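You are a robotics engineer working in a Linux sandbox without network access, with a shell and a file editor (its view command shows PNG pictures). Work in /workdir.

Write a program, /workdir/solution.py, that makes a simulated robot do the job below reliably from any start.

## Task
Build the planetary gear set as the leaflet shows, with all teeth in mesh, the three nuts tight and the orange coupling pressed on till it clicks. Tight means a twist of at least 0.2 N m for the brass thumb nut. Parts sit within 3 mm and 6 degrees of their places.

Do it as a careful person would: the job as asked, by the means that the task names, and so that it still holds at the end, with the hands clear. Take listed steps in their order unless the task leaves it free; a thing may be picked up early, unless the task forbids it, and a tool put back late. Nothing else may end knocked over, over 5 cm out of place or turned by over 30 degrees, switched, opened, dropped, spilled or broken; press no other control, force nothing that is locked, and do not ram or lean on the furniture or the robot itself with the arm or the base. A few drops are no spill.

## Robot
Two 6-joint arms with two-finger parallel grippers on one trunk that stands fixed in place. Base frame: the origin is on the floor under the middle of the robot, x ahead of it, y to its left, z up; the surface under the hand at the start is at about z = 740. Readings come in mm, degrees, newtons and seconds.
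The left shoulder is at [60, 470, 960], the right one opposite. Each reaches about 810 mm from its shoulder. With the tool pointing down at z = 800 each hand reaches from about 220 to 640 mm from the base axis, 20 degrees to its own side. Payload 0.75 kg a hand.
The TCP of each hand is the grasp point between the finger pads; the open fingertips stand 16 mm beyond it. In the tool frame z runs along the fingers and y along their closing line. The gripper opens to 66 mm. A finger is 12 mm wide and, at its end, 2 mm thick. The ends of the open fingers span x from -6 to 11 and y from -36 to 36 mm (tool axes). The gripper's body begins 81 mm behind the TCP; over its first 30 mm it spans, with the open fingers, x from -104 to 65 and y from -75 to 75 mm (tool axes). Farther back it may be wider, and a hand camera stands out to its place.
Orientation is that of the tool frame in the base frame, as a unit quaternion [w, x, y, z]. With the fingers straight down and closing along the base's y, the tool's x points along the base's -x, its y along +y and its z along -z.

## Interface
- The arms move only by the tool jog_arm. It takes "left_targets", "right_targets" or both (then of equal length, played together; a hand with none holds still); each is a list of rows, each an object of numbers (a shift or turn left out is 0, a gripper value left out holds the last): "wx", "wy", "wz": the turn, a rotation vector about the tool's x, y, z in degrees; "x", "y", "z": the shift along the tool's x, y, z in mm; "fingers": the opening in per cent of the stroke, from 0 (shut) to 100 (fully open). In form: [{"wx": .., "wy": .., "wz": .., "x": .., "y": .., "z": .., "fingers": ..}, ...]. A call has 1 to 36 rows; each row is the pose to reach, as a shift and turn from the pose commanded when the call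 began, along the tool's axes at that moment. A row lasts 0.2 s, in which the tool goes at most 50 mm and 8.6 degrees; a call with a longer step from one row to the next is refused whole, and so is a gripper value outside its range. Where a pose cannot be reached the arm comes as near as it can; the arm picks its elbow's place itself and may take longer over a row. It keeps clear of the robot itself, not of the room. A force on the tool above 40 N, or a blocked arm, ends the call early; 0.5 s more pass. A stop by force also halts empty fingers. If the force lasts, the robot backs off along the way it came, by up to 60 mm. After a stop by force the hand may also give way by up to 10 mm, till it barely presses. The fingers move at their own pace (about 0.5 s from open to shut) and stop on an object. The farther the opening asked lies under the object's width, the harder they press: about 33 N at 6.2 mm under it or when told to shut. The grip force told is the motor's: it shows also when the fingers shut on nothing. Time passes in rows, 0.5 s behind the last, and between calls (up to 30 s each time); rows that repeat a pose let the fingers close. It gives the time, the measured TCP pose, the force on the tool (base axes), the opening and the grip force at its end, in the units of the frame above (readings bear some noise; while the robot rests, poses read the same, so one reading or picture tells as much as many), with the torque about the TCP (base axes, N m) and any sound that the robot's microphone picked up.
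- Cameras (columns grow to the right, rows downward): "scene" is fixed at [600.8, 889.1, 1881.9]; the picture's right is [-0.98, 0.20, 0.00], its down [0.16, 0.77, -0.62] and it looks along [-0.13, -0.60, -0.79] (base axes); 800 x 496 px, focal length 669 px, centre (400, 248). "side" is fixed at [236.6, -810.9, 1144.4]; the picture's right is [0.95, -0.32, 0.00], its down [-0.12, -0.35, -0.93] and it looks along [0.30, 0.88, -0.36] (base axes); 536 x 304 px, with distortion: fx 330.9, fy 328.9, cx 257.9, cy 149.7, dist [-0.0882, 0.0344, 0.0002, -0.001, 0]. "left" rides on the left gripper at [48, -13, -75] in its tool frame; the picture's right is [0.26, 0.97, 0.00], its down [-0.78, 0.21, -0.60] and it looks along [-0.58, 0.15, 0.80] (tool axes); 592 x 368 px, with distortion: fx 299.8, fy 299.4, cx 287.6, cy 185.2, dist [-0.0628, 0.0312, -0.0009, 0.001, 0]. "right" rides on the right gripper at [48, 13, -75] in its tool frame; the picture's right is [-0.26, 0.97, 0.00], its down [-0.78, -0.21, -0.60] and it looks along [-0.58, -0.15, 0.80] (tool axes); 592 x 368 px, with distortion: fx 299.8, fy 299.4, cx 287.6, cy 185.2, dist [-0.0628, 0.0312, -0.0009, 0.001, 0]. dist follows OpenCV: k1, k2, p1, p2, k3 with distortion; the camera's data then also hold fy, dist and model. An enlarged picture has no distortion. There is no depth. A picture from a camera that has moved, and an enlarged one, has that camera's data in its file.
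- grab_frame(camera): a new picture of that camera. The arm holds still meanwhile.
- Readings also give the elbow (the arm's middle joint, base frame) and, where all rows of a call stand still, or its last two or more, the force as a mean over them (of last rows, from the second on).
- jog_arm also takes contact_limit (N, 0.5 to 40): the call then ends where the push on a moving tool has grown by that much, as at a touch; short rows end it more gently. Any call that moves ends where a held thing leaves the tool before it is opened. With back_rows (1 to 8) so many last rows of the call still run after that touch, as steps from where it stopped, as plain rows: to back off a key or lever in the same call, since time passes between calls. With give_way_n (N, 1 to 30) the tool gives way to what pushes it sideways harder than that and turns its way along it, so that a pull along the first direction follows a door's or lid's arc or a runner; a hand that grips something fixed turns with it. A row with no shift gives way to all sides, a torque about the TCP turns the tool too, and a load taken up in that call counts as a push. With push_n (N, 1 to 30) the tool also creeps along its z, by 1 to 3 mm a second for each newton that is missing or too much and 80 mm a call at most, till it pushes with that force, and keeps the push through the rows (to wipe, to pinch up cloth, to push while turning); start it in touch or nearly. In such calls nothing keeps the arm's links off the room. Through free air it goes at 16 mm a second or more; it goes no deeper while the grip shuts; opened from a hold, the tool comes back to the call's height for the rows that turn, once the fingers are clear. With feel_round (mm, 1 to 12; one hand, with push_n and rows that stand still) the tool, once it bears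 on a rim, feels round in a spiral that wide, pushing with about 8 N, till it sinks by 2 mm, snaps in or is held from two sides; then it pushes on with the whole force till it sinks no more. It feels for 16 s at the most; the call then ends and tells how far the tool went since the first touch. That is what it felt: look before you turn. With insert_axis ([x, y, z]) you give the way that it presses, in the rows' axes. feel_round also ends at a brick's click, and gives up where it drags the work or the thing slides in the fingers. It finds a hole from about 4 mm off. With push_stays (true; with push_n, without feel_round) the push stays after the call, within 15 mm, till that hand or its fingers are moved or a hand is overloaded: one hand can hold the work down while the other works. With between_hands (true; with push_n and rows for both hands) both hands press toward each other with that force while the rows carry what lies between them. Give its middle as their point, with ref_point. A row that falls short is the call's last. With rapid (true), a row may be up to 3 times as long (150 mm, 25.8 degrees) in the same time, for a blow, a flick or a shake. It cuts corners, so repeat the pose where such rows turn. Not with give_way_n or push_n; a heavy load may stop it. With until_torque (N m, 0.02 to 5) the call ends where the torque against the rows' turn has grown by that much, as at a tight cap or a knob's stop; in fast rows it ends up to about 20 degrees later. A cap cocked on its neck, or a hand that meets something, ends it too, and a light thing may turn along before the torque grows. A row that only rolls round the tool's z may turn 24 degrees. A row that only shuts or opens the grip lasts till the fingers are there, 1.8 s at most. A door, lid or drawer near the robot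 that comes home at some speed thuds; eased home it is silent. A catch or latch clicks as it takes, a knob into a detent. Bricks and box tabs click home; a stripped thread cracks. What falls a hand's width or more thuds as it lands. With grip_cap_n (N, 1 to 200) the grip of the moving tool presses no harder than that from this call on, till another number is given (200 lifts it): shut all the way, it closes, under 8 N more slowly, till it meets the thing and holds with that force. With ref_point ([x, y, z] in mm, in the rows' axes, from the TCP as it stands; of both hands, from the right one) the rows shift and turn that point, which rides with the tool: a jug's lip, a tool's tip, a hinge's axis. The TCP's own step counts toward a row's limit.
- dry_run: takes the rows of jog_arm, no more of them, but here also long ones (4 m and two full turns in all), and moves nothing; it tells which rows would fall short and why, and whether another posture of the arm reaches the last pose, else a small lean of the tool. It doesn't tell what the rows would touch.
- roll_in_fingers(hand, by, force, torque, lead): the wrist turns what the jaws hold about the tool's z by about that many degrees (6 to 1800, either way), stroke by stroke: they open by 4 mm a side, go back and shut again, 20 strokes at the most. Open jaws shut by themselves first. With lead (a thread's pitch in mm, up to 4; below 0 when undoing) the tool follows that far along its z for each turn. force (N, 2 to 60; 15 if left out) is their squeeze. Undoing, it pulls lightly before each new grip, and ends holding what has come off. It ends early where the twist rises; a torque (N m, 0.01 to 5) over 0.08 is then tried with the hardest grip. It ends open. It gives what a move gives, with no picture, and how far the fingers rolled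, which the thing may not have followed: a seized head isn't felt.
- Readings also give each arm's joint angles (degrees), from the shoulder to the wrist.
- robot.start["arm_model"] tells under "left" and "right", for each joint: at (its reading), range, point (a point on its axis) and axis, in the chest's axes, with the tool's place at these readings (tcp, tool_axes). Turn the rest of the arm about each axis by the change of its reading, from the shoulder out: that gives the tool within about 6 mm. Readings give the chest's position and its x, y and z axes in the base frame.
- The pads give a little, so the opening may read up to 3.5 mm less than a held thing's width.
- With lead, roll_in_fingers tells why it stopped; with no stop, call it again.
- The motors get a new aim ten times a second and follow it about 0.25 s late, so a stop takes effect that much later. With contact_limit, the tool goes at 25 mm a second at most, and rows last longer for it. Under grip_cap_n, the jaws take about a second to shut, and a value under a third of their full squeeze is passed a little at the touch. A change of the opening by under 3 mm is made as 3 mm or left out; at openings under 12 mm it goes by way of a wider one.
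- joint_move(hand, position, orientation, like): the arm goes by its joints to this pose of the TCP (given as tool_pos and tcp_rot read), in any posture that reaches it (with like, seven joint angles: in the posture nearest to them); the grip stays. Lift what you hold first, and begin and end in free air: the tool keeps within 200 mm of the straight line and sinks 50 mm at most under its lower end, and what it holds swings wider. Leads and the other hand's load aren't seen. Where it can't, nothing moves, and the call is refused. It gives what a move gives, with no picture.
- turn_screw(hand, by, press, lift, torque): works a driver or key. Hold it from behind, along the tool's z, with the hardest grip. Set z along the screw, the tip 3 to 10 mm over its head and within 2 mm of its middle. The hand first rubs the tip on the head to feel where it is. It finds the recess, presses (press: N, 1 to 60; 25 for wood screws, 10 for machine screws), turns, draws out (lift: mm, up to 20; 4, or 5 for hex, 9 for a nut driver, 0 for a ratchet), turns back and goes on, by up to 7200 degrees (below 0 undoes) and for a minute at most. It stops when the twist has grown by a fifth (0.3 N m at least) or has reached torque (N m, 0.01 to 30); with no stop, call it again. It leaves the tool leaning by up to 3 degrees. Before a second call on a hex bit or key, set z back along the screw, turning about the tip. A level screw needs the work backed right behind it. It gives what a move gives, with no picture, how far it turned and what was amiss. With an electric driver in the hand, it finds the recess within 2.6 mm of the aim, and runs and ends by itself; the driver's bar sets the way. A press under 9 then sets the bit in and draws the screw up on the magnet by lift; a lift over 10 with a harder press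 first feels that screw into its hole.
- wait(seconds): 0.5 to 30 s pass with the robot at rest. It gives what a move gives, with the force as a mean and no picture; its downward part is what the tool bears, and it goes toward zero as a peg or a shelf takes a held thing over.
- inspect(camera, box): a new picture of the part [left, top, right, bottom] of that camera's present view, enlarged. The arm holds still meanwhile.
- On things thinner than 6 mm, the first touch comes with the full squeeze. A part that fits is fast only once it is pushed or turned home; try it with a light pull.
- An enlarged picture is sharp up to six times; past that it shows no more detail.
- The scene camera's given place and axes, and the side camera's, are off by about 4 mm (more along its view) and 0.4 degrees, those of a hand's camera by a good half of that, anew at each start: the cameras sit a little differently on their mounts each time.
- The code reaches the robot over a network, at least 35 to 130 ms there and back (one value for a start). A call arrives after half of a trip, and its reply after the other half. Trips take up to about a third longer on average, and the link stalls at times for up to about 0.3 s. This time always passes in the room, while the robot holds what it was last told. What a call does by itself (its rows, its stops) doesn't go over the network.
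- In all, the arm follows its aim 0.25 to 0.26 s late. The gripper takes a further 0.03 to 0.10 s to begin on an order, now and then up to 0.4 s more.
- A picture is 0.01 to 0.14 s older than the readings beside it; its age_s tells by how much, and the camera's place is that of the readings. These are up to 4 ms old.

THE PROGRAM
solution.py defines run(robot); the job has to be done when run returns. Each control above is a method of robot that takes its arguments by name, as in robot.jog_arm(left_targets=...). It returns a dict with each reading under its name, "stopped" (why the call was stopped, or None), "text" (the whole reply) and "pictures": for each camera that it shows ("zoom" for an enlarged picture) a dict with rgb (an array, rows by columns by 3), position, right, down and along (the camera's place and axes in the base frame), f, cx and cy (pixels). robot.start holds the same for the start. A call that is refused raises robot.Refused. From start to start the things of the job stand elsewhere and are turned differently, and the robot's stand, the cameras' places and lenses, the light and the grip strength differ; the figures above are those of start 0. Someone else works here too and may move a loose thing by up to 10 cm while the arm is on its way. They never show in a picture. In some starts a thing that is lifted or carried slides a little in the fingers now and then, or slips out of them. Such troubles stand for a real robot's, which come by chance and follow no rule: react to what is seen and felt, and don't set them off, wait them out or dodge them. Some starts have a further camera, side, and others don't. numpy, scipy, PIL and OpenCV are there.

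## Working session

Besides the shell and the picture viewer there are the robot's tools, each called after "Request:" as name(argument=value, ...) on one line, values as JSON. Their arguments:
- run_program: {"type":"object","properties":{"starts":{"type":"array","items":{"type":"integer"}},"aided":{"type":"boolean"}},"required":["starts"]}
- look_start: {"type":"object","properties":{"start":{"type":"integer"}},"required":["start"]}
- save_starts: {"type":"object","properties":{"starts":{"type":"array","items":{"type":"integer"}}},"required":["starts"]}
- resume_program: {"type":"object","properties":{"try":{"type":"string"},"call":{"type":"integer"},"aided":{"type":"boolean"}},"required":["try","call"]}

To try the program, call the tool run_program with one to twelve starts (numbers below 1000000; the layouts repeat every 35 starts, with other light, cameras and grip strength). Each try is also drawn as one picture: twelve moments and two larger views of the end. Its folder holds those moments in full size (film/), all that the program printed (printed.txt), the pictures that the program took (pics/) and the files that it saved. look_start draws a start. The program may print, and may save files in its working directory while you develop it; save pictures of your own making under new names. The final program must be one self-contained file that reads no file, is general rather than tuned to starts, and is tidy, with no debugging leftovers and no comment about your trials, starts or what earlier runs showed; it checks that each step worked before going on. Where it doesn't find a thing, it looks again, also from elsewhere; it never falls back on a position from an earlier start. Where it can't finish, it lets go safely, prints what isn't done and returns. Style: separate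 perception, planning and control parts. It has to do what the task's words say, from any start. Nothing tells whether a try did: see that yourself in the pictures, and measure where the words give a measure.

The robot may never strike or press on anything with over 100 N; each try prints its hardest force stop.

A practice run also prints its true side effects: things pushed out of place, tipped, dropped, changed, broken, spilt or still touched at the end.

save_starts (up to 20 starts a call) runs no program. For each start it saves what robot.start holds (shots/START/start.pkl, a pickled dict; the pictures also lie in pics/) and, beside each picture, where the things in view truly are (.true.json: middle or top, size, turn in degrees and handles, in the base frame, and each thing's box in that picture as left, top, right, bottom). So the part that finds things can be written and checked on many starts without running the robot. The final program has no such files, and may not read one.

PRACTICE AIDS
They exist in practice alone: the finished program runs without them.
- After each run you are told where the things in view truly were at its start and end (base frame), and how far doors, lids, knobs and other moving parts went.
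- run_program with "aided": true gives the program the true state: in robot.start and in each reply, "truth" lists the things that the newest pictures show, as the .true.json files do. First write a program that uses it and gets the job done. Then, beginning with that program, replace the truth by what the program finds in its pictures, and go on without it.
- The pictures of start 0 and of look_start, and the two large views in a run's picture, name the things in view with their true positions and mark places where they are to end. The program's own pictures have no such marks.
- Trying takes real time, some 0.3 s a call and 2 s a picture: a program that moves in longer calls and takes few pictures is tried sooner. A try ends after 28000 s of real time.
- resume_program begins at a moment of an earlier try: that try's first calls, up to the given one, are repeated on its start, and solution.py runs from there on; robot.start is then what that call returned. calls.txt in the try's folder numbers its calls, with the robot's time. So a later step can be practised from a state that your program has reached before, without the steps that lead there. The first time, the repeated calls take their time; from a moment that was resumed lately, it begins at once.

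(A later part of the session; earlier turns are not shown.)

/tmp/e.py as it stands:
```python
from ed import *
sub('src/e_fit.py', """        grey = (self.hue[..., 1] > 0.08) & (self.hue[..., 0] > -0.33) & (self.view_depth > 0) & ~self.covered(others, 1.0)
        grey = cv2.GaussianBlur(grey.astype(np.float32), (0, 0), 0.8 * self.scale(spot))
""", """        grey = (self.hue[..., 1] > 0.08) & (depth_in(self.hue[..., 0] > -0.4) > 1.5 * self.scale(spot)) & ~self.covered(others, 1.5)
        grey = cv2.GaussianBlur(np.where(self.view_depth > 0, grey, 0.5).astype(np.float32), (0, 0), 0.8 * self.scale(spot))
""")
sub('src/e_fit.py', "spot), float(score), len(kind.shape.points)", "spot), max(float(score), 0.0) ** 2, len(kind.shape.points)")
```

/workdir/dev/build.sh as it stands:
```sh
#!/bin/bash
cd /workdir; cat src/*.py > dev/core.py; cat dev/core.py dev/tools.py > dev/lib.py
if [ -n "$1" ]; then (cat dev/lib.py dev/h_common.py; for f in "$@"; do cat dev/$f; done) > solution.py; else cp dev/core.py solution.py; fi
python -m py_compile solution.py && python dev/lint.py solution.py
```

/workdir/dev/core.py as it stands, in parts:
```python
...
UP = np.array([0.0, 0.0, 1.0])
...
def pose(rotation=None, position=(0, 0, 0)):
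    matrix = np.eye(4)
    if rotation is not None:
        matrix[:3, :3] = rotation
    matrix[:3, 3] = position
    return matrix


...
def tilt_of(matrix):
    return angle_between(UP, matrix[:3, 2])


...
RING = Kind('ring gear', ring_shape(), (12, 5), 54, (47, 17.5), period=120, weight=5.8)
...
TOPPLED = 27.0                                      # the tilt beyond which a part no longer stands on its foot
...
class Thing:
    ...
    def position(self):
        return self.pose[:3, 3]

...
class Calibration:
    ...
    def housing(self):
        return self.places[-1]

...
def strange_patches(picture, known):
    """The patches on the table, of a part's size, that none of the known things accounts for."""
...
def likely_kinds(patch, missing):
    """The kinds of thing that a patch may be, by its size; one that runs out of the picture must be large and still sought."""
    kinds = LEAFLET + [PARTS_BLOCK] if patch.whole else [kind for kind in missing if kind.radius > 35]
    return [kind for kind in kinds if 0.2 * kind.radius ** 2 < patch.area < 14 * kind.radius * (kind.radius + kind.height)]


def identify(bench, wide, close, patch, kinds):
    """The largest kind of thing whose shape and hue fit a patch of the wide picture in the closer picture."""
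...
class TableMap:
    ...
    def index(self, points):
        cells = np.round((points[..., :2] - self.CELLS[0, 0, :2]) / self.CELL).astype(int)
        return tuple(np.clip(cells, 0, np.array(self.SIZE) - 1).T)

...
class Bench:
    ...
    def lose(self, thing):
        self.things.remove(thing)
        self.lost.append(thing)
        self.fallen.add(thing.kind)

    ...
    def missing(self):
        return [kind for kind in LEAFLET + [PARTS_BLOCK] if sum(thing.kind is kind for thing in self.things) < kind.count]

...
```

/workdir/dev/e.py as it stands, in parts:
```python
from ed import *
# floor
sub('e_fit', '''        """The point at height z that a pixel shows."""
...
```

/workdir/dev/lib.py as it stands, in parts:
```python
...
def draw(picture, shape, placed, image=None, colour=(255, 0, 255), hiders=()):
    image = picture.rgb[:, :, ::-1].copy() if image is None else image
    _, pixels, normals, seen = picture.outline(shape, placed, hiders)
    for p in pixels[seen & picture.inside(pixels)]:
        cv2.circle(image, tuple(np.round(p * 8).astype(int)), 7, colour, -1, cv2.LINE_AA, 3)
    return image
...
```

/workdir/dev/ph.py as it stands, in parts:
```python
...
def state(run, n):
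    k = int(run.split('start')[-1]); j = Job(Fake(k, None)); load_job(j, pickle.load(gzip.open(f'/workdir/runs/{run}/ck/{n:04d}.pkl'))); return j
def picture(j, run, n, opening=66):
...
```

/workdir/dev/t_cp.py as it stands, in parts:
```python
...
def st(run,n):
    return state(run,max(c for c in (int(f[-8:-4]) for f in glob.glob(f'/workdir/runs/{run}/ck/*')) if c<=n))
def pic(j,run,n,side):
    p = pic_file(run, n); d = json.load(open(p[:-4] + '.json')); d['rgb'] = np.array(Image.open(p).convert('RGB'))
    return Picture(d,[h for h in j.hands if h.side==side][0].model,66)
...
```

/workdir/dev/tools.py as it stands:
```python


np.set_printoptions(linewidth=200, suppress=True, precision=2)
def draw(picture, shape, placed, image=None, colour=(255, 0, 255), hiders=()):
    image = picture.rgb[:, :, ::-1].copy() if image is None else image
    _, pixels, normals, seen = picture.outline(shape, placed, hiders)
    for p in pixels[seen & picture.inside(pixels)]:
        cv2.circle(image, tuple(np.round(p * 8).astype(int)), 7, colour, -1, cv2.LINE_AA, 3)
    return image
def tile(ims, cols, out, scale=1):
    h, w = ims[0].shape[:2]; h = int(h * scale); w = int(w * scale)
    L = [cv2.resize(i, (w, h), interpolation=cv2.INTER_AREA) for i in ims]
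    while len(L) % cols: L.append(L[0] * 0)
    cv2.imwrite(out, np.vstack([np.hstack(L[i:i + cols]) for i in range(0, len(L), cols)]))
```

```bash
cd /workdir/dev; cat > ed.py <<'E'
def path(f): return '/workdir/'+f if '.' in f else f'/workdir/src/{f}.py'
def sub(f, a, b):
    f=path(f); s=open(f).read(); assert s.count(a)==1, (f,s.count(a),a); open(f,'w').write(s.replace(a,b))
def cut(f, a, b, new):
    f=path(f); s=open(f).read(); i=s.index(a); j=s.index(b,i+1) if b else len(s); open(f,'w').write(s[:i]+new+s[j:])
E
python e.py && grep -n "disc(" ../src/*.py tools.py h_*.py | grep -v eared | head; ./build.sh; grep -n "def state" -A12 ph.py; head -5 ph.py
for r in ../runs/050_*; do grep -hE "^ *[0-9]+ +[0-9.]+ +asm" $r/log.txt | sed -E 's/[][]/ /g' | awk '{n=substr($5,2)+0; if($4>0.5 && n>120) print sqrt($6*$6+$7*$7)}'; done | sort -n | awk '{a[NR]=$1} END{print NR,a[int(NR*.5)],a[int(NR*.75)],a[int(NR*.9)],a[int(NR*.97)]}'
```

```text
4:def state(run, n):
5-    k = int(run.split('start')[-1]); j = Job(Fake(k, None)); load_job(j, pickle.load(gzip.open(f'/workdir/runs/{run}/ck/{n:04d}.pkl'))); return j
6-def picture(j, run, n, opening=66):
7-    p = pic_file(run, n); d = json.load(open(p[:-4] + '.json')); d['rgb'] = np.array(Image.open(p).convert('RGB'))
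8-    for h in j.hands:
9-        pic = Picture(d, h.model, opening)
10-        if np.abs(chain(h.side, pic.joints)[0] @ MOUNTS[h.side] - pose(np.array([d['right'], d['down'], d['along']]).T, d['position'])).max() < 1 and within_limits(pic.joints) and h is j.builder: return pic
11-    return Picture(d, j.builder.model, opening)
12-def top_view(pic, placed, z, R, px=300):
13-    g = np.linspace(-R, R, px); P = np.stack([*np.meshgrid(g, -g), np.full((px, px), z)], -1)
14-    return cv2.remap(pic.rgb, pic.pixels(apply(placed, P)).astype(np.float32), None, cv2.INTER_CUBIC)[:, :, ::-1].copy()
15-def fold(pic, placed, count, plain, radii, height, hiders=(), tol=0.05):
16-    angles = np.arange(24 * count) * 15 / count
from replay import *
from pp import pic_file
import glob, re
def state(run, n):
    k = int(run.split('start')[-1]); j = Job(Fake(k, None)); load_job(j, pickle.load(gzip.open(f'/workdir/runs/{run}/ck/{n:04d}.pkl'))); return j
240 0.223607 0.412311 0.538516 0.806226Traceback (most recent call last):
  File "/workdir/dev/e.py", line 92, in <module>
    sub('h_bench', "return tilt_of(self.pose) > TOPPLED", "return self.kind not in FLAT and tilt_of(self.pose) > TOPPLED")
    ~~~^^^^^^^^^^^^^^^^^^^^^^^^^^^^^^^^^^^^^^^^^^^^^^^^^^^^^^^^^^^^^^^^^^^^^^^^^^^^^^^^^^^^^^^^^^^^^^^^^^^^^^^^^^^^^^^^^^^
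  File "/workdir/dev/ed.py", line 3, in sub
    f=path(f); s=open(f).read(); assert s.count(a)==1, (f,s.count(a),a); open(f,'w').write(s.replace(a,b))
                                        ^^^^^^^^^^^^^
AssertionError: ('/workdir/src/h_bench.py', 0, 'return tilt_of(self.pose) > TOPPLED')
```

```bash
cd /workdir/dev; python - <<'E'
s=open('e.py').read()
i=s.index("sub('h_bench', \"return tilt_of(self.pose) > TOPPLED\"")
open('e.py','w').write('from ed import *\n'+s[i:].replace("sub('h_bench', \"return tilt_of(self.pose)","sub('d_parts', \"return tilt_of(self.pose)",1))
E
python e.py && grep -n "disc(" ../src/*.py tools.py h_*.py | grep -v eared | head; ./build.sh; cat replay.py | head -30; cat h_state.py
```

```text
from off import *
import gzip, os
exec(open('/workdir/dev/h_state.py').read())
class Fake:
    Refused = Exception
    def __init__(s, k, d):
        s.start = pickle.load(open(f'/workdir/shots/{k%35}/start.pkl','rb')); s.pics = list(pic_map(d).values()) if d else []; s.i = 0
    def inspect(s, **k):
        p = s.pics[s.i]; s.i += 1; d = json.load(open(p[:-4] + '.json')); d['rgb'] = np.array(Image.open(p).convert('RGB')); return {'pictures': {'zoom': d}}
if __name__ == '__main__':
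  Hand.go = lambda s, goal, opening=None: setattr(s, 'joints', s.model.joints_for(goal))
  for d in sys.argv[1:]:
    k = int(d.split('start')[-1]); r = Fake(k, d); j = Job(r)
    try: j.set_up()
    except IndexError: print('ran out'); j.bench.table.conclude(j.bench.things); j.builder = choose_builder(j.hands, j.bench)
    print(k, r.i, len(r.pics), len(j.bench.things), j.builder.side, flush=True)
    os.makedirs('/workdir/st', exist_ok=True); pickle.dump(dump_job(j, 0), gzip.open(f'/workdir/st/{k%35}.pkl', 'wb', 1))


KINDS = {k.name: k for k in LEAFLET + [HOUSING, PARTS_BLOCK]}
def dump_job(j, n):
    b = j.bench
    hands = [{k: (b.things.index(v) if k == 'held' and v else v) for k, v in h.__dict__.items() if k not in ('robot', 'model', 'bench', 'partner', 'reply') and not callable(v)} for h in j.hands]
    return dict(n=n, t=j.hands[0].reply['t'], hands=hands, builder=j.builder and j.builder.side, errors=[h.model.errors for h in j.hands], things=[dict(t.__dict__, kind=t.kind.name) for t in b.things],
                places=b.calibration.places, sightings=b.calibration.sightings, table=dict(b.table.__dict__, dismissed=[]), lost=[])
def load_job(j, st):
    b = j.bench; b.things = []
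    for d in st['things']:
        t = Thing(None, None); t.__dict__.update(d); t.kind = KINDS[d['kind']]; b.things.append(t)
    b.housing = next(t for t in b.things if t.kind is HOUSING); b.calibration.places, b.calibration.sightings = st['places'], st['sightings']; b.table.__dict__.update(st['table']); b.lost = []
    for h, d, e in zip(j.hands, st['hands'], st['errors']):
        h.__dict__.update(d); h.model.adopt(e); h.held = None if d['held'] is None else b.things[d['held']]
        if h.side == st['builder']: j.builder = h
def map_image(b, scale=3):
    T = b.table; m = np.dstack([(T.votes > 0) * 60 + (T.room > 0) * 60, (T.room > 0) * 110, T.seen * 70]).astype(np.uint8); m[T.index(T.clutter)] = 200
    m = np.ascontiguousarray(cv2.resize(m[::-1, ::-1], None, fx=scale, fy=scale, interpolation=cv2.INTER_NEAREST))
    for t in b.things:
        for p in t.crown: cv2.circle(m, map_px(p, scale), 1, (0, 255, 0) if t.mounted else (255, 0, 255), -1)
    for t in b.things: cv2.putText(m, t.kind.name.split()[-1][:4], map_px(t.position, scale), 0, 0.4, (255, 255, 255), 1)
    return m
def map_px(p, scale=3):
    c = TableMap.CELLS; return (int((c[-1, -1, 1] + 2.5 - p[1]) / 5 * scale), int((c[-1, -1, 0] + 2.5 - p[0]) / 5 * scale))
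```

```bash
cd /workdir/dev; cat > t_new.py <<'E'
from t_cp import *
import time
def show(ims, cols=3, sc=0.7):
    ims=[cv2.resize(i,None,fx=sc,fy=sc,interpolation=cv2.INTER_AREA) for i in ims]; ims+=[ims[0]*0]*(-len(ims)%cols)
    cv2.imwrite('/workdir/v/t.png',np.vstack([np.hstack(ims[i:i+cols]) for i in range(0,len(ims),cols)]))
if __name__=='__main__':
  ims=[]
  j=st('050_start99',920); b=j.bench
  for n in (924,996,988):
    p=pic(j,'050_start99',n,'left'); P=strange_patches(p,b.things)
    for q in P:
        t=identify(b,p,p,q,likely_kinds(q,b.missing())); print(n,q.spot.round(),round(q.area),q.whole,t and (t.kind.name,t.position.round()))
  j=st('050_start88',560); b=j.bench; b.lose([t for t in b.things if t.kind is RING][0])
  for w,c in ((566,568),(572,574)):
    p=pic(j,'050_start88',w,'left'); cl=pic(j,'050_start88',c,'left')
    for q in strange_patches(p,b.things):
        t0=time.time(); t=identify(b,p,cl,q,likely_kinds(q,b.missing())); print(w,q.spot.round(),round(q.area),q.whole,t and (t.kind.name,t.position.round(),round(tilt_of(t.pose))),round(time.time()-t0,1))
        if t: ims.append(draw(cl,t.shape,t.pose,None,(255,0,255),()))
  for n in (566,572,577):
    p=pic(j,'050_start88',n,'left'); t0=time.time(); f=fit_leaning(p,RING,b.housing.position+UP*50,140,(8,35,60,90)); print(n,round(f.score,2),f.count,f.pose[:3,3].round(1),round(tilt_of(f.pose),1),round(time.time()-t0,1)); ims.append(draw(p,RING.shape,f.pose,None,(255,0,255),()))
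  run='046_start59'; j=st(run,476); b=j.bench
  side=j.builder.side
  for n in [int(l.split()[0]) for l in open(f'/workdir/runs/{run}/log.txt') if ' seated' in l and int(l.split()[0])>476][:3]+[490]:
    p=pic(j,run,n,side); f=fit_leaning(p,RING,b.housing.position+UP*50,140,(8,35,60,90)); print(n,round(f.score,2),f.count,f.pose[:3,3].round(1),round(tilt_of(f.pose),1)); ims.append(draw(p,RING.shape,f.pose,None,(255,0,255),()))
  show(ims)
E
OMP_NUM_THREADS=1 python t_new.py; W=110 ./lg 046_start59 470 495
```

```text
924 [238. 174. 750.] 232 True None
988 [236. 173. 750.] 390 True ('thumb nut', array([228., 173., 740.]))
566 [302.  20. 750.] 5021 False None 1.0
566 [393.  77. 750.] 3644 True ('ring gear', array([399.,  94., 753.]), 9) 2.0
566 [322. 102. 750.] 2479 False None 1.0
566 [378. 132. 750.] 395 True None 0.6
572 [318. 233. 750.] 8449 False None 1.2
572 [355.  10. 750.] 4470 False None 1.1
572 [401.  57. 750.] 3326 False ('ring gear', array([400.,  94., 753.]), 10) 1.1
566 0.53 152 [458.  194.6 775.6] 1.0 5.1
572 0.53 119 [458.4 194.3 776.2] 0.3 5.3
577 0.36 144 [391.5 104.9 765. ] 28.1 5.7
481 0.79 58 [451.9 164.3 811.4] 12.9
485 0.47 150 [454.1 166.5 804.2] 15.4
488 0.97 152 [475.6 159.1 865.3] 34.0
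490 0.66 137 [454.1 164.5 806.1] 11.8
 470 710.0 held 0.55 n27 [-2.1 2.2 -4.3 7.1 0.3 -0.8]
 471 710.0 align [-6.8 14.3 52.8 7.4 0.4 -2.3] asm 0.44 n94 [0.4 -0.5 -0.3] carrier 0.49 61.0
 472 713.5 ~off l [-3.7 -9.2 -2.4] [-0.91, 0.37, -0.12, -0.78, -0.64, 1.38] sag [-1.5, 0.1, 0.4, -0.5, 0.2, 0.
 473 713.5 align [-8.3 7.6 50.2 0.2 0.6 -2.1] asm 0.41 n80 [0.6 -0.5 -0.9] carrier 0.56 60.5
 474 715.7 ~off l [-3.8 -8.8 1.] [-0.95, 0.04, -0.3, -0.58, -0.08, 0.66] sag [-2.2, 0.1, 0.3, -0.8, 0.2, 0.7] 
 475 715.7 align [-7.6 5.9 50.3 0.1 0.5 -1.] asm 0.39 n71 [-0. -0.4 -0.5] carrier 0.57 61.0
 476 717.0 !! STOP stopped in row 2 (left hand): the held thing left the tool; the commanded pose is now the m
 476 717.0 ~off l [9.7 10.5 4.3] [1.64, -0.31, -0.37, 0.38, 0.09, -0.94] sag [-2.2, 0.1, 0.3, -0.8, 0.2, 0.7] 
 476 717.0 !! MISHAP the ring gear slipped out of the fingers
 480 721.7 asm 0.39 n63 [-0.1 0. -0.] carrier 0.49 59.7
 481 721.7 seated 0.34 n54 [-1. 0. 2.1 -0.3 -1.4 1.3]
 484 728.4 asm 0.48 n159 [0. -0.3 0.1] carrier 0.53 59.6
 485 728.4 seated 0.31 n141 [-0.1 0.1 11.1 -0.2 0.9 0.2]
 487 733.7 asm 0.47 n185 [-0. -0. -0.] carrier 0.55 59.5
 488 733.7 seated 0.26 n136 [1.3 -0.2 9. 0.2 -0.1 1.1]
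 488 733.7 !! MISHAP the ring gear does not sit in its place
 488 733.7 SEARCH ring gear
 491 737.6 identify (547 141) a848 r47 None | planet pin 0.45 n24 thumb nut 0.35 n80 bronze bush 0.31 n60 0.7s
 492 737.6 identify (690 89) a273 r33 None | thumb nut 0.43 n80 planet gear 0.42 n80 bronze bush 0.42 n98 0.3s
 493 737.6 identify (694 -158) a169 r14 None | thumb nut 0.31 n20 planet gear 0.22 n72 bronze bush 0.19 n99 0.
 493 737.6 scanned left (435 215) missing 1
```

View /workdir/v/t.png

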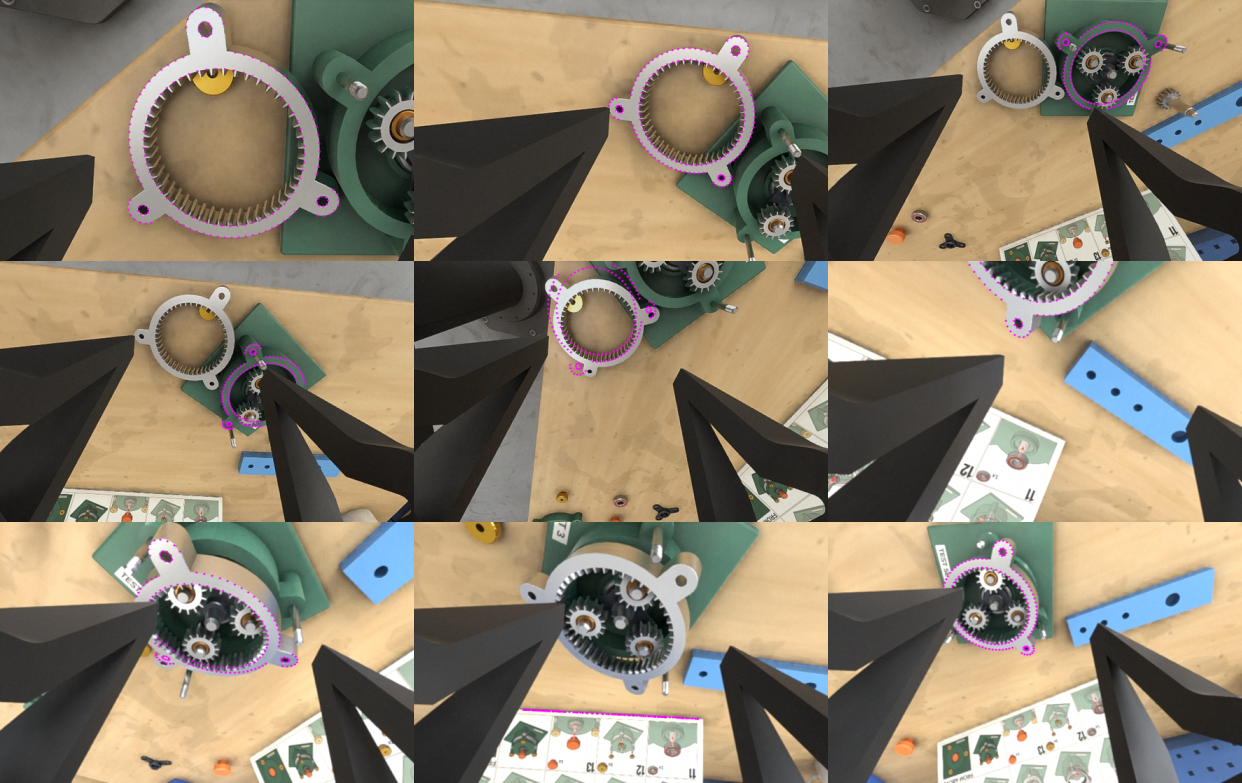

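```bash
cd /workdir; wc -l src/*.py; cat src/g_find.py; cat dev/t_new.py
```

```text
   129 src/a_geometry.py
   114 src/b_kinematics.py
   156 src/c_shape.py
   200 src/d_parts.py
   267 src/e_fit.py
    42 src/f_calib.py
   158 src/g_find.py
   237 src/h_bench.py
   443 src/i_plan.py
   124 src/j_arm.py
   489 src/k_hand.py
   255 src/l_job.py
  2614 total


def in_work_area(points):
    reach = np.min([np.linalg.norm((points - shoulder)[..., :2], axis=-1) for shoulder in SHOULDERS.values()], axis=0)
    return (points[..., 0] > 170) & (reach < 790) & (np.abs(points[..., 1]) < 680)


def patches_in(picture, mask):
    """The connected patches of a mask, with their places and sizes on the table; largest first."""
    count, labels, stats, _ = cv2.connectedComponentsWithStats(mask.astype(np.uint8))
    found = []
    for label, (left, top, width, height, area) in enumerate(stats[1:count], 1):
        spot = picture.on_level((left + width / 2, top + height / 2), TABLE + 10)
        scale = picture.scale(spot)
        if area >= 12 and in_work_area(spot):
            found.append(Patch(area / scale ** 2, spot, math.hypot(width, height) / scale / 2, labels == label, True))
    return sorted(found, key=lambda patch: -patch.area)


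def strange_patches(picture, known):
    """The patches on the table, of a part's size, that none of the known things accounts for."""
    blocks = [thing for thing in known if thing.kind is PARTS_BLOCK]
    on_block = np.zeros(picture.odd.shape, np.uint8)
    for block in blocks:
        cv2.fillConvexPoly(on_block, picture.hull_of(block.crown), 1)
    on_block = (on_block > 0) & (depth_in(picture.hue[..., 0] > -0.33) > 1.5)
    explained = picture.covered(blocks, 5.0) & ~on_block | picture.covered([thing for thing in known if thing not in blocks], 5.0)
    mask = opened(closed(picture.odd & ~explained & ~picture.floor & (picture.view_depth > 0), 2), 1)
    width = 36 * picture.scale(picture.on_level(picture.size * [0.5, 0.3], TABLE))
    bulk = mask & (depth_in(depth_in(mask) < width) < 1.5 * width)
    found = []
    for patch in patches_in(picture, bulk) + patches_in(picture, mask & ~bulk):
        rim = (depth_in(~patch.mask) < 4.3) & ~patch.mask
        whole = picture.view_depth[rim].min() > 0
        free = (~picture.odd | explained | picture.floor)[rim].mean()
        least = 1200 if not whole else 110 if explained[rim].mean() > 0.15 else 35
        if patch.area > least and patch.radius < 160 and free > 0.45:
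            found.append(patch._replace(radius=patch.radius + (0 if whole else 40), whole=whole))
    return sorted(found, key=lambda patch: -patch.area)


def green_patches(picture):
    green = (picture.hue[..., 0] < -0.28) & (picture.hue[..., 1] < 0.36) & ~picture.fingers
    return [patch for patch in patches_in(picture, opened(green, 1)) if patch.area > 2500]


def fit_housing(picture, shape, guess, reach, turns=range(0, 360, 5)):
    """The housing, whose shape takes in what is mounted, in a picture whose camera's place may be off by centimetres and degrees."""
    def settle(start):
        return picture.refine(shape, start, looseness((20, 20, 20, 5, 5, 10)), reaches=(7, 5, 4, 3, 2, 1.5, 1, 0.5, 0.3))

    starts = picture.slide(shape, [guess @ pose(about_z(angle)) for angle in turns], reach, keep=5, grain=2.5)
    fit = max(map(settle, starts or [guess]), key=merit_of)
    return max((settle(fit.pose @ pose(about_z(angle))) for angle in ((0, 120, 240) if len(turns) > 20 else (0,))), key=merit_of)


def fit_leaning(picture, kind, spot, reach, levels):
    """A flat part that has fallen near a spot and lies on something else, with its lowest edge near one of the levels."""
    tilts = [np.eye(3)] + [turn(polar(tilt, angle)) for tilt in (16, 32) for angle in range(0, 360, 45)]
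    guesses = [shifted(kind.resting(tilt @ about_z(yaw), spot), UP * level)
               for level, tilt, yaw in itertools.product(levels, tilts, range(0, kind.period, 6))]
    fits = [picture.refine(kind.shape, start, looseness((10, 10, 20, 10, 10, 10)), reaches=(7, 5, 4, 3, 2, 1.5, 1, 0.5, 0.3))
            for start in picture.slide(kind.shape, guesses, reach, keep=12, grain=3)]
    return max(fits, key=merit_of, default=no_fit(guesses[0]))


def likely_kinds(patch, missing):
    """The kinds of thing that a patch may be, by its size; one that runs out of the picture must be large and still sought."""
    kinds = LEAFLET + [PARTS_BLOCK] if patch.whole else [kind for kind in missing if kind.radius > 35]
    return [kind for kind in kinds if 0.2 * kind.radius ** 2 < patch.area < 14 * kind.radius * (kind.radius + kind.height)]


def identify(bench, wide, close, patch, kinds):
    """The largest kind of thing whose shape and hue fit a patch of the wide picture in the closer picture."""
    best, found = 0.0, None
    fallen = [kind for kind in kinds if (kind.rests or kind in FLAT) and kind in bench.fallen and kind in bench.missing()]
    for kind, toppled in [(kind, False) for kind in kinds] + [(kind, True) for kind in fallen]:
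        spot = close.on_level(close.pixels(patch.spot), TABLE + (10 if toppled else kind.height / 2))
        reach = min(max(0.6 * patch.radius, 0.8 * kind.radius - 0.5 * patch.radius) + 6, 90)
        if toppled and kind in FLAT:
            fit = fit_leaning(close, kind, spot, reach, (8,))
        elif toppled:
            fit = bench.fit_toppled(close, kind, kind.rests, spot, reach, range(0, 360, 8))
        else:
            fit = bench.fit_standing(close, kind, upright([*spot[:2], TABLE]), reach, range(0, kind.period or 1, 4))
        thing = Thing(kind, fit.pose)
        hue = np.median(close.sample(close.hue, apply(fit.pose, kind.shape.faces)), axis=0)
        score = fit.score - max(0.0, np.linalg.norm(hue - kind.hue) - 0.2)
        if score < 0.47 or fit.count < 0.5 * len(kind.shape.points) or score ** 3 * fit.count * kind.radius < best:
            continue
        body, near = wide.covered([thing], 0.0), wide.covered([thing], 4.0)
        round_it = wide.covered([thing], 12.0) & ~near & ~wide.covered(bench.things, 3.0) & ~wide.floor & (wide.view_depth > 0)
        if near[patch.mask].mean() > 0.3 and wide.odd[body].mean() > 0.45 and wide.odd[round_it].sum() <= 0.6 * round_it.sum():
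            best, found = score ** 3 * fit.count * kind.radius, thing
    return found


class TableMap:
    """Where the table is bare, where it has been searched, and what stands behind the parts."""

    CELL = 5.0
    CELLS = np.stack(np.meshgrid(np.arange(150, 880, CELL), np.arange(-720, 740, CELL), TABLE, indexing='ij'), -1)[:, :, 0]
    SIZE = CELLS.shape[:2]
    WORK_AREA = in_work_area(CELLS) & (CELLS[..., 0] > 215) & (CELLS[..., 0] < 780) & (np.abs(CELLS[..., 1] - 30) < 620)

    def __init__(self):
        self.votes, self.room, self.clutter = np.zeros(self.SIZE, int), np.zeros(self.SIZE), np.zeros((0, 3))
        self.seen = np.zeros(self.SIZE, bool)
        self.search_anew()

    def search_anew(self):
        self.looks, self.searched = np.zeros(self.SIZE, int), np.zeros(self.SIZE, bool)
        self.dismissed = []                         # the patches that turned out to be no part

    def was_dismissed(self, patch):
        return sum(np.linalg.norm(patch.spot - old.spot) < 8 + 0.3 * old.radius and patch.area < 2 * old.area
                   and old.area < 2 * patch.area for old in self.dismissed) > 1

    def would_search(self, picture, camera):
        """The cells that a picture like this one shows well from another place of the camera."""
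        distance = np.linalg.norm(self.CELLS - camera[:3, 3], axis=2)
        return ((picture.sample(picture.view_depth, self.CELLS, camera) * distance / picture.f > 28)
                & (distance < 1.6 * (camera[2, 3] - TABLE)))

    def note(self, picture, known):
        shown = self.would_search(picture, picture.camera)
        unhidden = picture.sample((picture.view_depth > 0) & ~picture.covered(known, 4.0), self.CELLS)
        self.looks += shown
        self.searched |= shown & unhidden
        self.seen |= self.searched
        self.votes += unhidden * np.where(picture.sample(depth_in(~picture.odd) > 2, self.CELLS), 3, -2)

    def conclude(self, known):
        """Works out the room that each cell has on the table, and takes what stands behind it for tall."""
        top = self.votes > 0
        for thing in known:
            top |= np.linalg.norm(self.CELLS[..., :2] - thing.position[:2], axis=2) < min(thing.kind.radius, 70) + 12
            top[self.index(thing.crown)] = True
        labels = cv2.connectedComponents(opened(closed(top, 2), 3).astype(np.uint8))[1]
        top = closed(labels == labels[self.index(known[0].position)], 5)
        self.room = depth_in(np.pad(top[1:-1, 1:-1], 1)) * self.CELL
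        self.room *= gaps_to(np.vstack([thing.bounds for thing in known]), self.CELLS) < 170
        depth = depth_in(~top) * self.CELL
        behind = (np.cumsum(top, axis=0) > 30) & (depth > 0) & (depth < 130) & (self.seen | (self.CELLS[..., 0] > 620))
        _, labels, stats, _ = cv2.connectedComponentsWithStats(behind.astype(np.uint8))
        leaflet = np.abs(stats[labels, cv2.CC_STAT_WIDTH] * self.CELL - 450) < 110      # it leans back on its stand
        points = self.CELLS + UP * np.minimum(np.where(leaflet, 20 + 1.8 * depth, 135 + depth), 270)[..., None]
        self.clutter = points[::2, ::2][behind[::2, ::2]]

    def keep_off(self, point):
        self.room = np.minimum(self.room, np.linalg.norm(self.CELLS[..., :2] - point[:2], axis=2))

    def index(self, points):
        cells = np.round((points[..., :2] - self.CELLS[0, 0, :2]) / self.CELL).astype(int)
        return tuple(np.clip(cells, 0, np.array(self.SIZE) - 1).T)

    def room_at(self, points):
        return self.room[self.index(points)]
from t_cp import *
import time
def show(ims, cols=3, sc=0.7):
    ims=[cv2.resize(i,None,fx=sc,fy=sc,interpolation=cv2.INTER_AREA) for i in ims]; ims+=[ims[0]*0]*(-len(ims)%cols)
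    cv2.imwrite('/workdir/v/t.png',np.vstack([np.hstack(ims[i:i+cols]) for i in range(0,len(ims),cols)]))
if __name__=='__main__':
  ims=[]
  j=st('050_start99',920); b=j.bench
  for n in (924,996,988):
    p=pic(j,'050_start99',n,'left'); P=strange_patches(p,b.things)
    for q in P:
        t=identify(b,p,p,q,likely_kinds(q,b.missing())); print(n,q.spot.round(),round(q.area),q.whole,t and (t.kind.name,t.position.round()))
  j=st('050_start88',560); b=j.bench; b.lose([t for t in b.things if t.kind is RING][0])
  for w,c in ((566,568),(572,574)):
    p=pic(j,'050_start88',w,'left'); cl=pic(j,'050_start88',c,'left')
    for q in strange_patches(p,b.things):
        t0=time.time(); t=identify(b,p,cl,q,likely_kinds(q,b.missing())); print(w,q.spot.round(),round(q.area),q.whole,t and (t.kind.name,t.position.round(),round(tilt_of(t.pose))),round(time.time()-t0,1))
        if t: ims.append(draw(cl,t.shape,t.pose,None,(255,0,255),()))
  for n in (566,572,577):
    p=pic(j,'050_start88',n,'left'); t0=time.time(); f=fit_leaning(p,RING,b.housing.position+UP*50,140,(8,35,60,90)); print(n,round(f.score,2),f.count,f.pose[:3,3].round(1),round(tilt_of(f.pose),1),round(time.time()-t0,1)); ims.append(draw(p,RING.shape,f.pose,None,(255,0,255),()))
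  run='046_start59'; j=st(run,476); b=j.bench
  side=j.builder.side
  for n in [int(l.split()[0]) for l in open(f'/workdir/runs/{run}/log.txt') if ' seated' in l and int(l.split()[0])>476][:3]+[490]:
    p=pic(j,run,n,side); f=fit_leaning(p,RING,b.housing.position+UP*50,140,(8,35,60,90)); print(n,round(f.score,2),f.count,f.pose[:3,3].round(1),round(tilt_of(f.pose),1)); ims.append(draw(p,RING.shape,f.pose,None,(255,0,255),()))
  show(ims)
```

```bash
cd /workdir; cat src/l_job.py
```

```text
# ======================================================================== the job

class Unfinished(Exception):
    """The job cannot go on."""


class Job:
    """The order of the work, and what to do when a step fails."""

    CALIBRATION_VIEWS = [(260, 20, 35, 30, 0), (260, 10, -35, -30, 0), (230, 0, 0, 50, -15), (230, 0, 0, -50, 15), (250, 35, 0, 0, 0)]

    def __init__(self, robot):
        models = [ArmModel(side) for side in ('left', 'right')]
        self.bench = Bench(models)
        self.hands = [Builder(robot, model, self.bench) for model in models]
        self.hands[0].partner, self.hands[1].partner = self.hands[::-1]
        self.builder, self.shaken = None, False

    def sight_housing(self, hand, aims):
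        """Searches for the housing round these points; gives a picture of it and its fit."""
        for aim, swing in itertools.product(aims, (0, 25)):
            for _ in range(2):
                if not hand.view(np.array([*aim[:2], TABLE + 20]), 340, 0, swing):
                    break
                picture = hand.look()
                spots = [picture.on_level(picture.pixels(patch.spot), TABLE + 25) for patch in green_patches(picture)[:3]]
                fits = [fit_housing(picture, self.bench.assembly_shape(), upright([*spot[:2], TABLE]), 55) for spot in spots]
                if not fits:
                    break
                fit = max(fits, key=merit_of)
                if fit.score > 0.62 and fit.count > 200:
                    return picture, fit
                aim = spots[0]
        raise Unfinished('the housing was not found')

    def calibrate(self, hand):
        """Measures the housing from several sides, which tells the errors of the arm and its camera."""
        bench = self.bench
        aims = [(500, 90), (500, -150), (500, 300)]
        picture, fit = self.sight_housing(hand, [bench.housing.position] + aims if bench.housing else aims)
        if not bench.housing:
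            bench.place_housing(fit.pose)
        bench.learn(picture, fit)
        for manner in self.CALIBRATION_VIEWS:
            if hand.view(bench.housing.position + UP * 50, *manner):
                picture = hand.look(ball(bench.housing.position + UP * 45, 95), 0.12)
                fit = fit_housing(picture, HOUSING.shape, bench.housing.pose, 35, (-4, 0, 4))
                if fit.score > 0.55 and fit.count > 150:
                    bench.learn(picture, fit)

    def survey(self, hand, distance, patience, sought=None):
        """Looks over the table on this arm's side, each time from where most of it is still unseen.

        What known things hide is looked at as often as patience tells. The survey ends when all of the sought kinds are found.
        """
        table, sign = self.bench.table, np.sign(SHOULDERS[hand.side][1])
        share = TableMap.WORK_AREA & (sign * TableMap.CELLS[..., 1] > -20)
        if hand.width < STROKE - 2:
            hand.park()
        wide = hand.look()
        views = [(view, table.would_search(wide, view @ hand.model.mount) & share) for view in survey_views(hand.model, distance)]
        while sought is None or set(sought) & set(self.bench.missing()):
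            wanted = ~table.searched & (table.looks < patience)
            gains = np.array([np.sum(cells & wanted) * TableMap.CELL ** 2 for _, cells in views])
            if gains.max() < (1500 if sought else 7000):
                break
            ways = [np.abs(hand.model.joints_for(view) - hand.joints).max() for view, _ in views]
            hand.travel(views[int(np.argmax(gains / np.add(ways, 150)))][0], STROKE)
            hand.scan()

    def set_up(self):
        for hand in self.hands:
            hand.park()
        for hand in self.hands:
            self.calibrate(hand)
            self.survey(hand, 380, 1)
        self.bench.table.conclude(self.bench.things)
        for hand in self.hands[::-1]:
            if self.bench.missing():
                self.survey(hand, 330, 2, self.bench.missing())
        for kind in self.bench.missing():
            self.search(kind)
        self.bench.table.conclude(self.bench.things)
        self.builder = choose_builder(self.hands, self.bench)
        return True

    def search_holes(self):
        """Looks whether a pin stands in the parts block; it hardly shows there, as it mirrors the block's colour."""
        bench = self.bench
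        for (floor, _), swing in itertools.product(bench.holes()[::-1], (0, 30)):
            hand = min(self.hands, key=lambda hand: reach_of(hand.side, floor))
            if PIN in bench.missing() and hand.view(floor, 260, 0, swing):
                fit = bench.fit_standing(hand.look(ball(floor + UP * 16, 35)), PIN, upright(floor), 10, (0,))
                if fit.score > 0.55 and fit.count > 40 and fit.pose[2, 3] > TABLE + 2:
                    bench.add(Thing(PIN, fit.pose))

    def search_housing(self, kind):
        """Looks whether a flat part lies on the housing or leans against it."""
        bench, middle = self.bench, self.bench.housing.position + UP * 50
        for swing in (0, 30):
            if kind in bench.missing() and self.builder.view(middle, 300, -6, swing):
                fit = fit_leaning(self.builder.look(ball(middle, 170), 0.0), kind, middle, 140, (8, 35, 60, 90))
                if fit.score > 0.6 and fit.count > 0.4 * len(kind.shape.points) and fit.pose[2, 3] > TABLE + 3:
                    bench.add(Thing(kind, fit.pose))

    def search(self, kind):
        """Looks for a part: first round where one was lost, then over the whole table."""
        bench = self.bench
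        bench.table.search_anew()
        for thing in [thing for thing in bench.lost if thing.kind is kind]:
            bench.lost.remove(thing)
            for distance, swing in ((330, 0), (300, 40), (300, -40)):
                hand = min(self.hands, key=lambda hand: reach_of(hand.side, thing.position) - 60 * (not hand.parked))
                if kind in bench.missing() and hand.view(np.array([*thing.position[:2], TABLE]), distance, -6, swing):
                    hand.scan()
        if kind is PIN:
            self.search_holes()
        if kind in FLAT and kind in bench.fallen and self.builder:
            self.search_housing(kind)
        for distance in (380, 270):
            bench.table.search_anew()
            for hand in sorted(self.hands, key=lambda hand: hand.parked):
                if kind in bench.missing():
                    self.survey(hand, distance, 2, [kind])

    def find_housing_again(self, hand):
        bench = self.bench
        for swing in (25, -25):
            hand.view(bench.housing.position + UP * 50, 260, 0, swing)
            picture = hand.look(bench.housing.bounds, 0.15)
            fit = fit_housing(picture, bench.assembly_shape(), bench.housing.pose, 30, range(-30, 31, 4))
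            if fit.score < 0.55:
                picture, fit = self.sight_housing(hand, [bench.housing.position])
            if swing > 0:
                bench.place_housing(fit.pose)
            bench.learn(picture, fit)

    def check_housing(self):
        """Makes sure that the housing still stands where it did."""
        bench = self.bench
        self.builder.view(bench.housing.position + UP * 50, 240)
        fit = bench.see_assembly(self.builder.look(bench.housing.bounds))
        if fit.score < 0.45 or bench.drift_of(fit) > 1.2:
            self.find_housing_again(self.builder)

    def drag(self, plan):
        hand, thing, shift = plan.arm, plan.thing, plan.goal[:3, 3] - plan.thing.position
        if thing is self.bench.housing:
            if self.bench.see_assembly(hand.hover(thing, plan.grasp)).score < 0.4:
                return self.find_housing_again(hand)
        else:
            hand.find_again(thing, plan.grasp)
        hand.close_on(thing, plan.grasp)
        hand.pull(thing, shift)
        if thing is self.bench.housing:
            self.find_housing_again(hand)

    def perform(self, plan):
        try:
            {'mount': plan.arm.mount, 'carry': plan.arm.carry, 'drag': self.drag, 'rake': plan.arm.rake}[plan.action](plan)
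        except Mishap:
            plan.thing.failures.append((plan.arm.side, plan.grasp.heading))
            self.shaken |= plan.action == 'mount' and (plan.thing.kind.radius > 50 or len(plan.thing.failures) > 1)
            raise

    def bring_housing(self):
        """Takes a step toward having the housing where the builder reaches all of it; tells whether it is there."""
        for self.builder in (self.builder, self.builder.partner):
            if plan := next_step(plan_housing, self.hands, self.builder, self.bench):
                if plan.action:
                    self.perform(plan)
                return not plan.action
        raise Unfinished('the housing cannot be brought within reach')

    def advance(self, kind):
        """Takes a step toward mounting a part of this kind."""
        bench = self.bench
        if self.shaken:
            self.check_housing()
            self.shaken = False
        if kind in bench.missing() and not bench.loose(kind):
            self.search(kind)
        if plan := cheapest(plan_righting(self.hands, bench, thing) for thing in bench.toppled()):
            return self.perform(plan)
        if not bench.loose(kind):
            raise Unfinished(f'no {kind.name} was found standing')
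        things = [thing for thing in bench.loose(kind) if bench.in_housing(thing)] or bench.loose(kind)
        plan = next_step(plan_part, self.hands, self.builder, bench, things)
        if not plan:
            raise Unfinished(f'the {kind.name} cannot be taken')
        ring_is_next = kind is RING and plan.action == 'mount' and not bench.in_housing(plan.thing)
        if not ring_is_next or self.builder.check_mesh():
            self.perform(plan)

    def put_down(self):
        """Sets whatever a hand still holds down on the table."""
        for hand in self.hands:
            if thing := hand.held:
                thing.pose = hand.tool @ hand.hold
                clear = self.bench.housing.position[2] + thing.kind.seat + thing.kind.catches[0] + 10
                hand.rise(max(15.0, (clear - thing.position[2]) * self.bench.in_housing(thing)), 4)
                cost, place = resting_place(hand.model, self.bench, thing, hand.hold, np.eye(3))
                if cost == math.inf and thing.toppled:
                    cost, place = resting_place(hand.model, self.bench, thing, hand.hold, thing.pose[:3, :3])
                if place is None:
                    raise Unfinished(f'there is no room to set the {thing.kind.name} down')
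                hand.set_down(place)

    def attempt(self, step, *arguments):
        """Clears up after what went wrong before, then tries a step; gives what the step tells."""
        try:
            self.put_down()
            while self.bench.lost:
                self.search(self.bench.lost[0].kind)
            return step(*arguments)
        except Mishap as mishap:
            print(f'Trying again: {mishap}.')
            return False

    def remaining(self):
        return [kind for kind in LEAFLET if len(self.bench.mounted(kind)) < kind.count]

    def build(self):
        if not self.builder and not any(self.attempt(self.set_up) for _ in range(3)):
            raise Unfinished('the table could not be looked over')
        if len(self.bench.mounted()) == 1 and not any(self.attempt(self.bring_housing) for _ in range(16)):
            raise Unfinished('the housing does not come within reach')
        steps = collections.Counter()
        while self.remaining():
            kind = self.remaining()[0]
            steps[kind] += 1
            if steps[kind] > 14 + 4 * kind.count:
                raise Unfinished(f'the {kind.name} failed too often')
            self.attempt(self.advance, kind)

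    def finish(self):
        """Lets go safely and takes the hands out of the way."""
        for step in [self.put_down] + [hand.park for hand in sorted(self.hands, key=lambda hand: hand.parked)]:
            try:
                step()
            except (Mishap, Unfinished) as trouble:
                print(f'While letting go, {trouble}.')


def run(robot):
    job = Job(robot)
    try:
        job.build()
    except (Unfinished, Mishap, robot.Refused) as trouble:
        print(f'Stopping: {trouble}.')
    job.finish()
    left = [kind.name for kind in job.remaining()]
    print('Not mounted: ' + ', '.join(left) + '.' if left else 'The gear set is built.')
```

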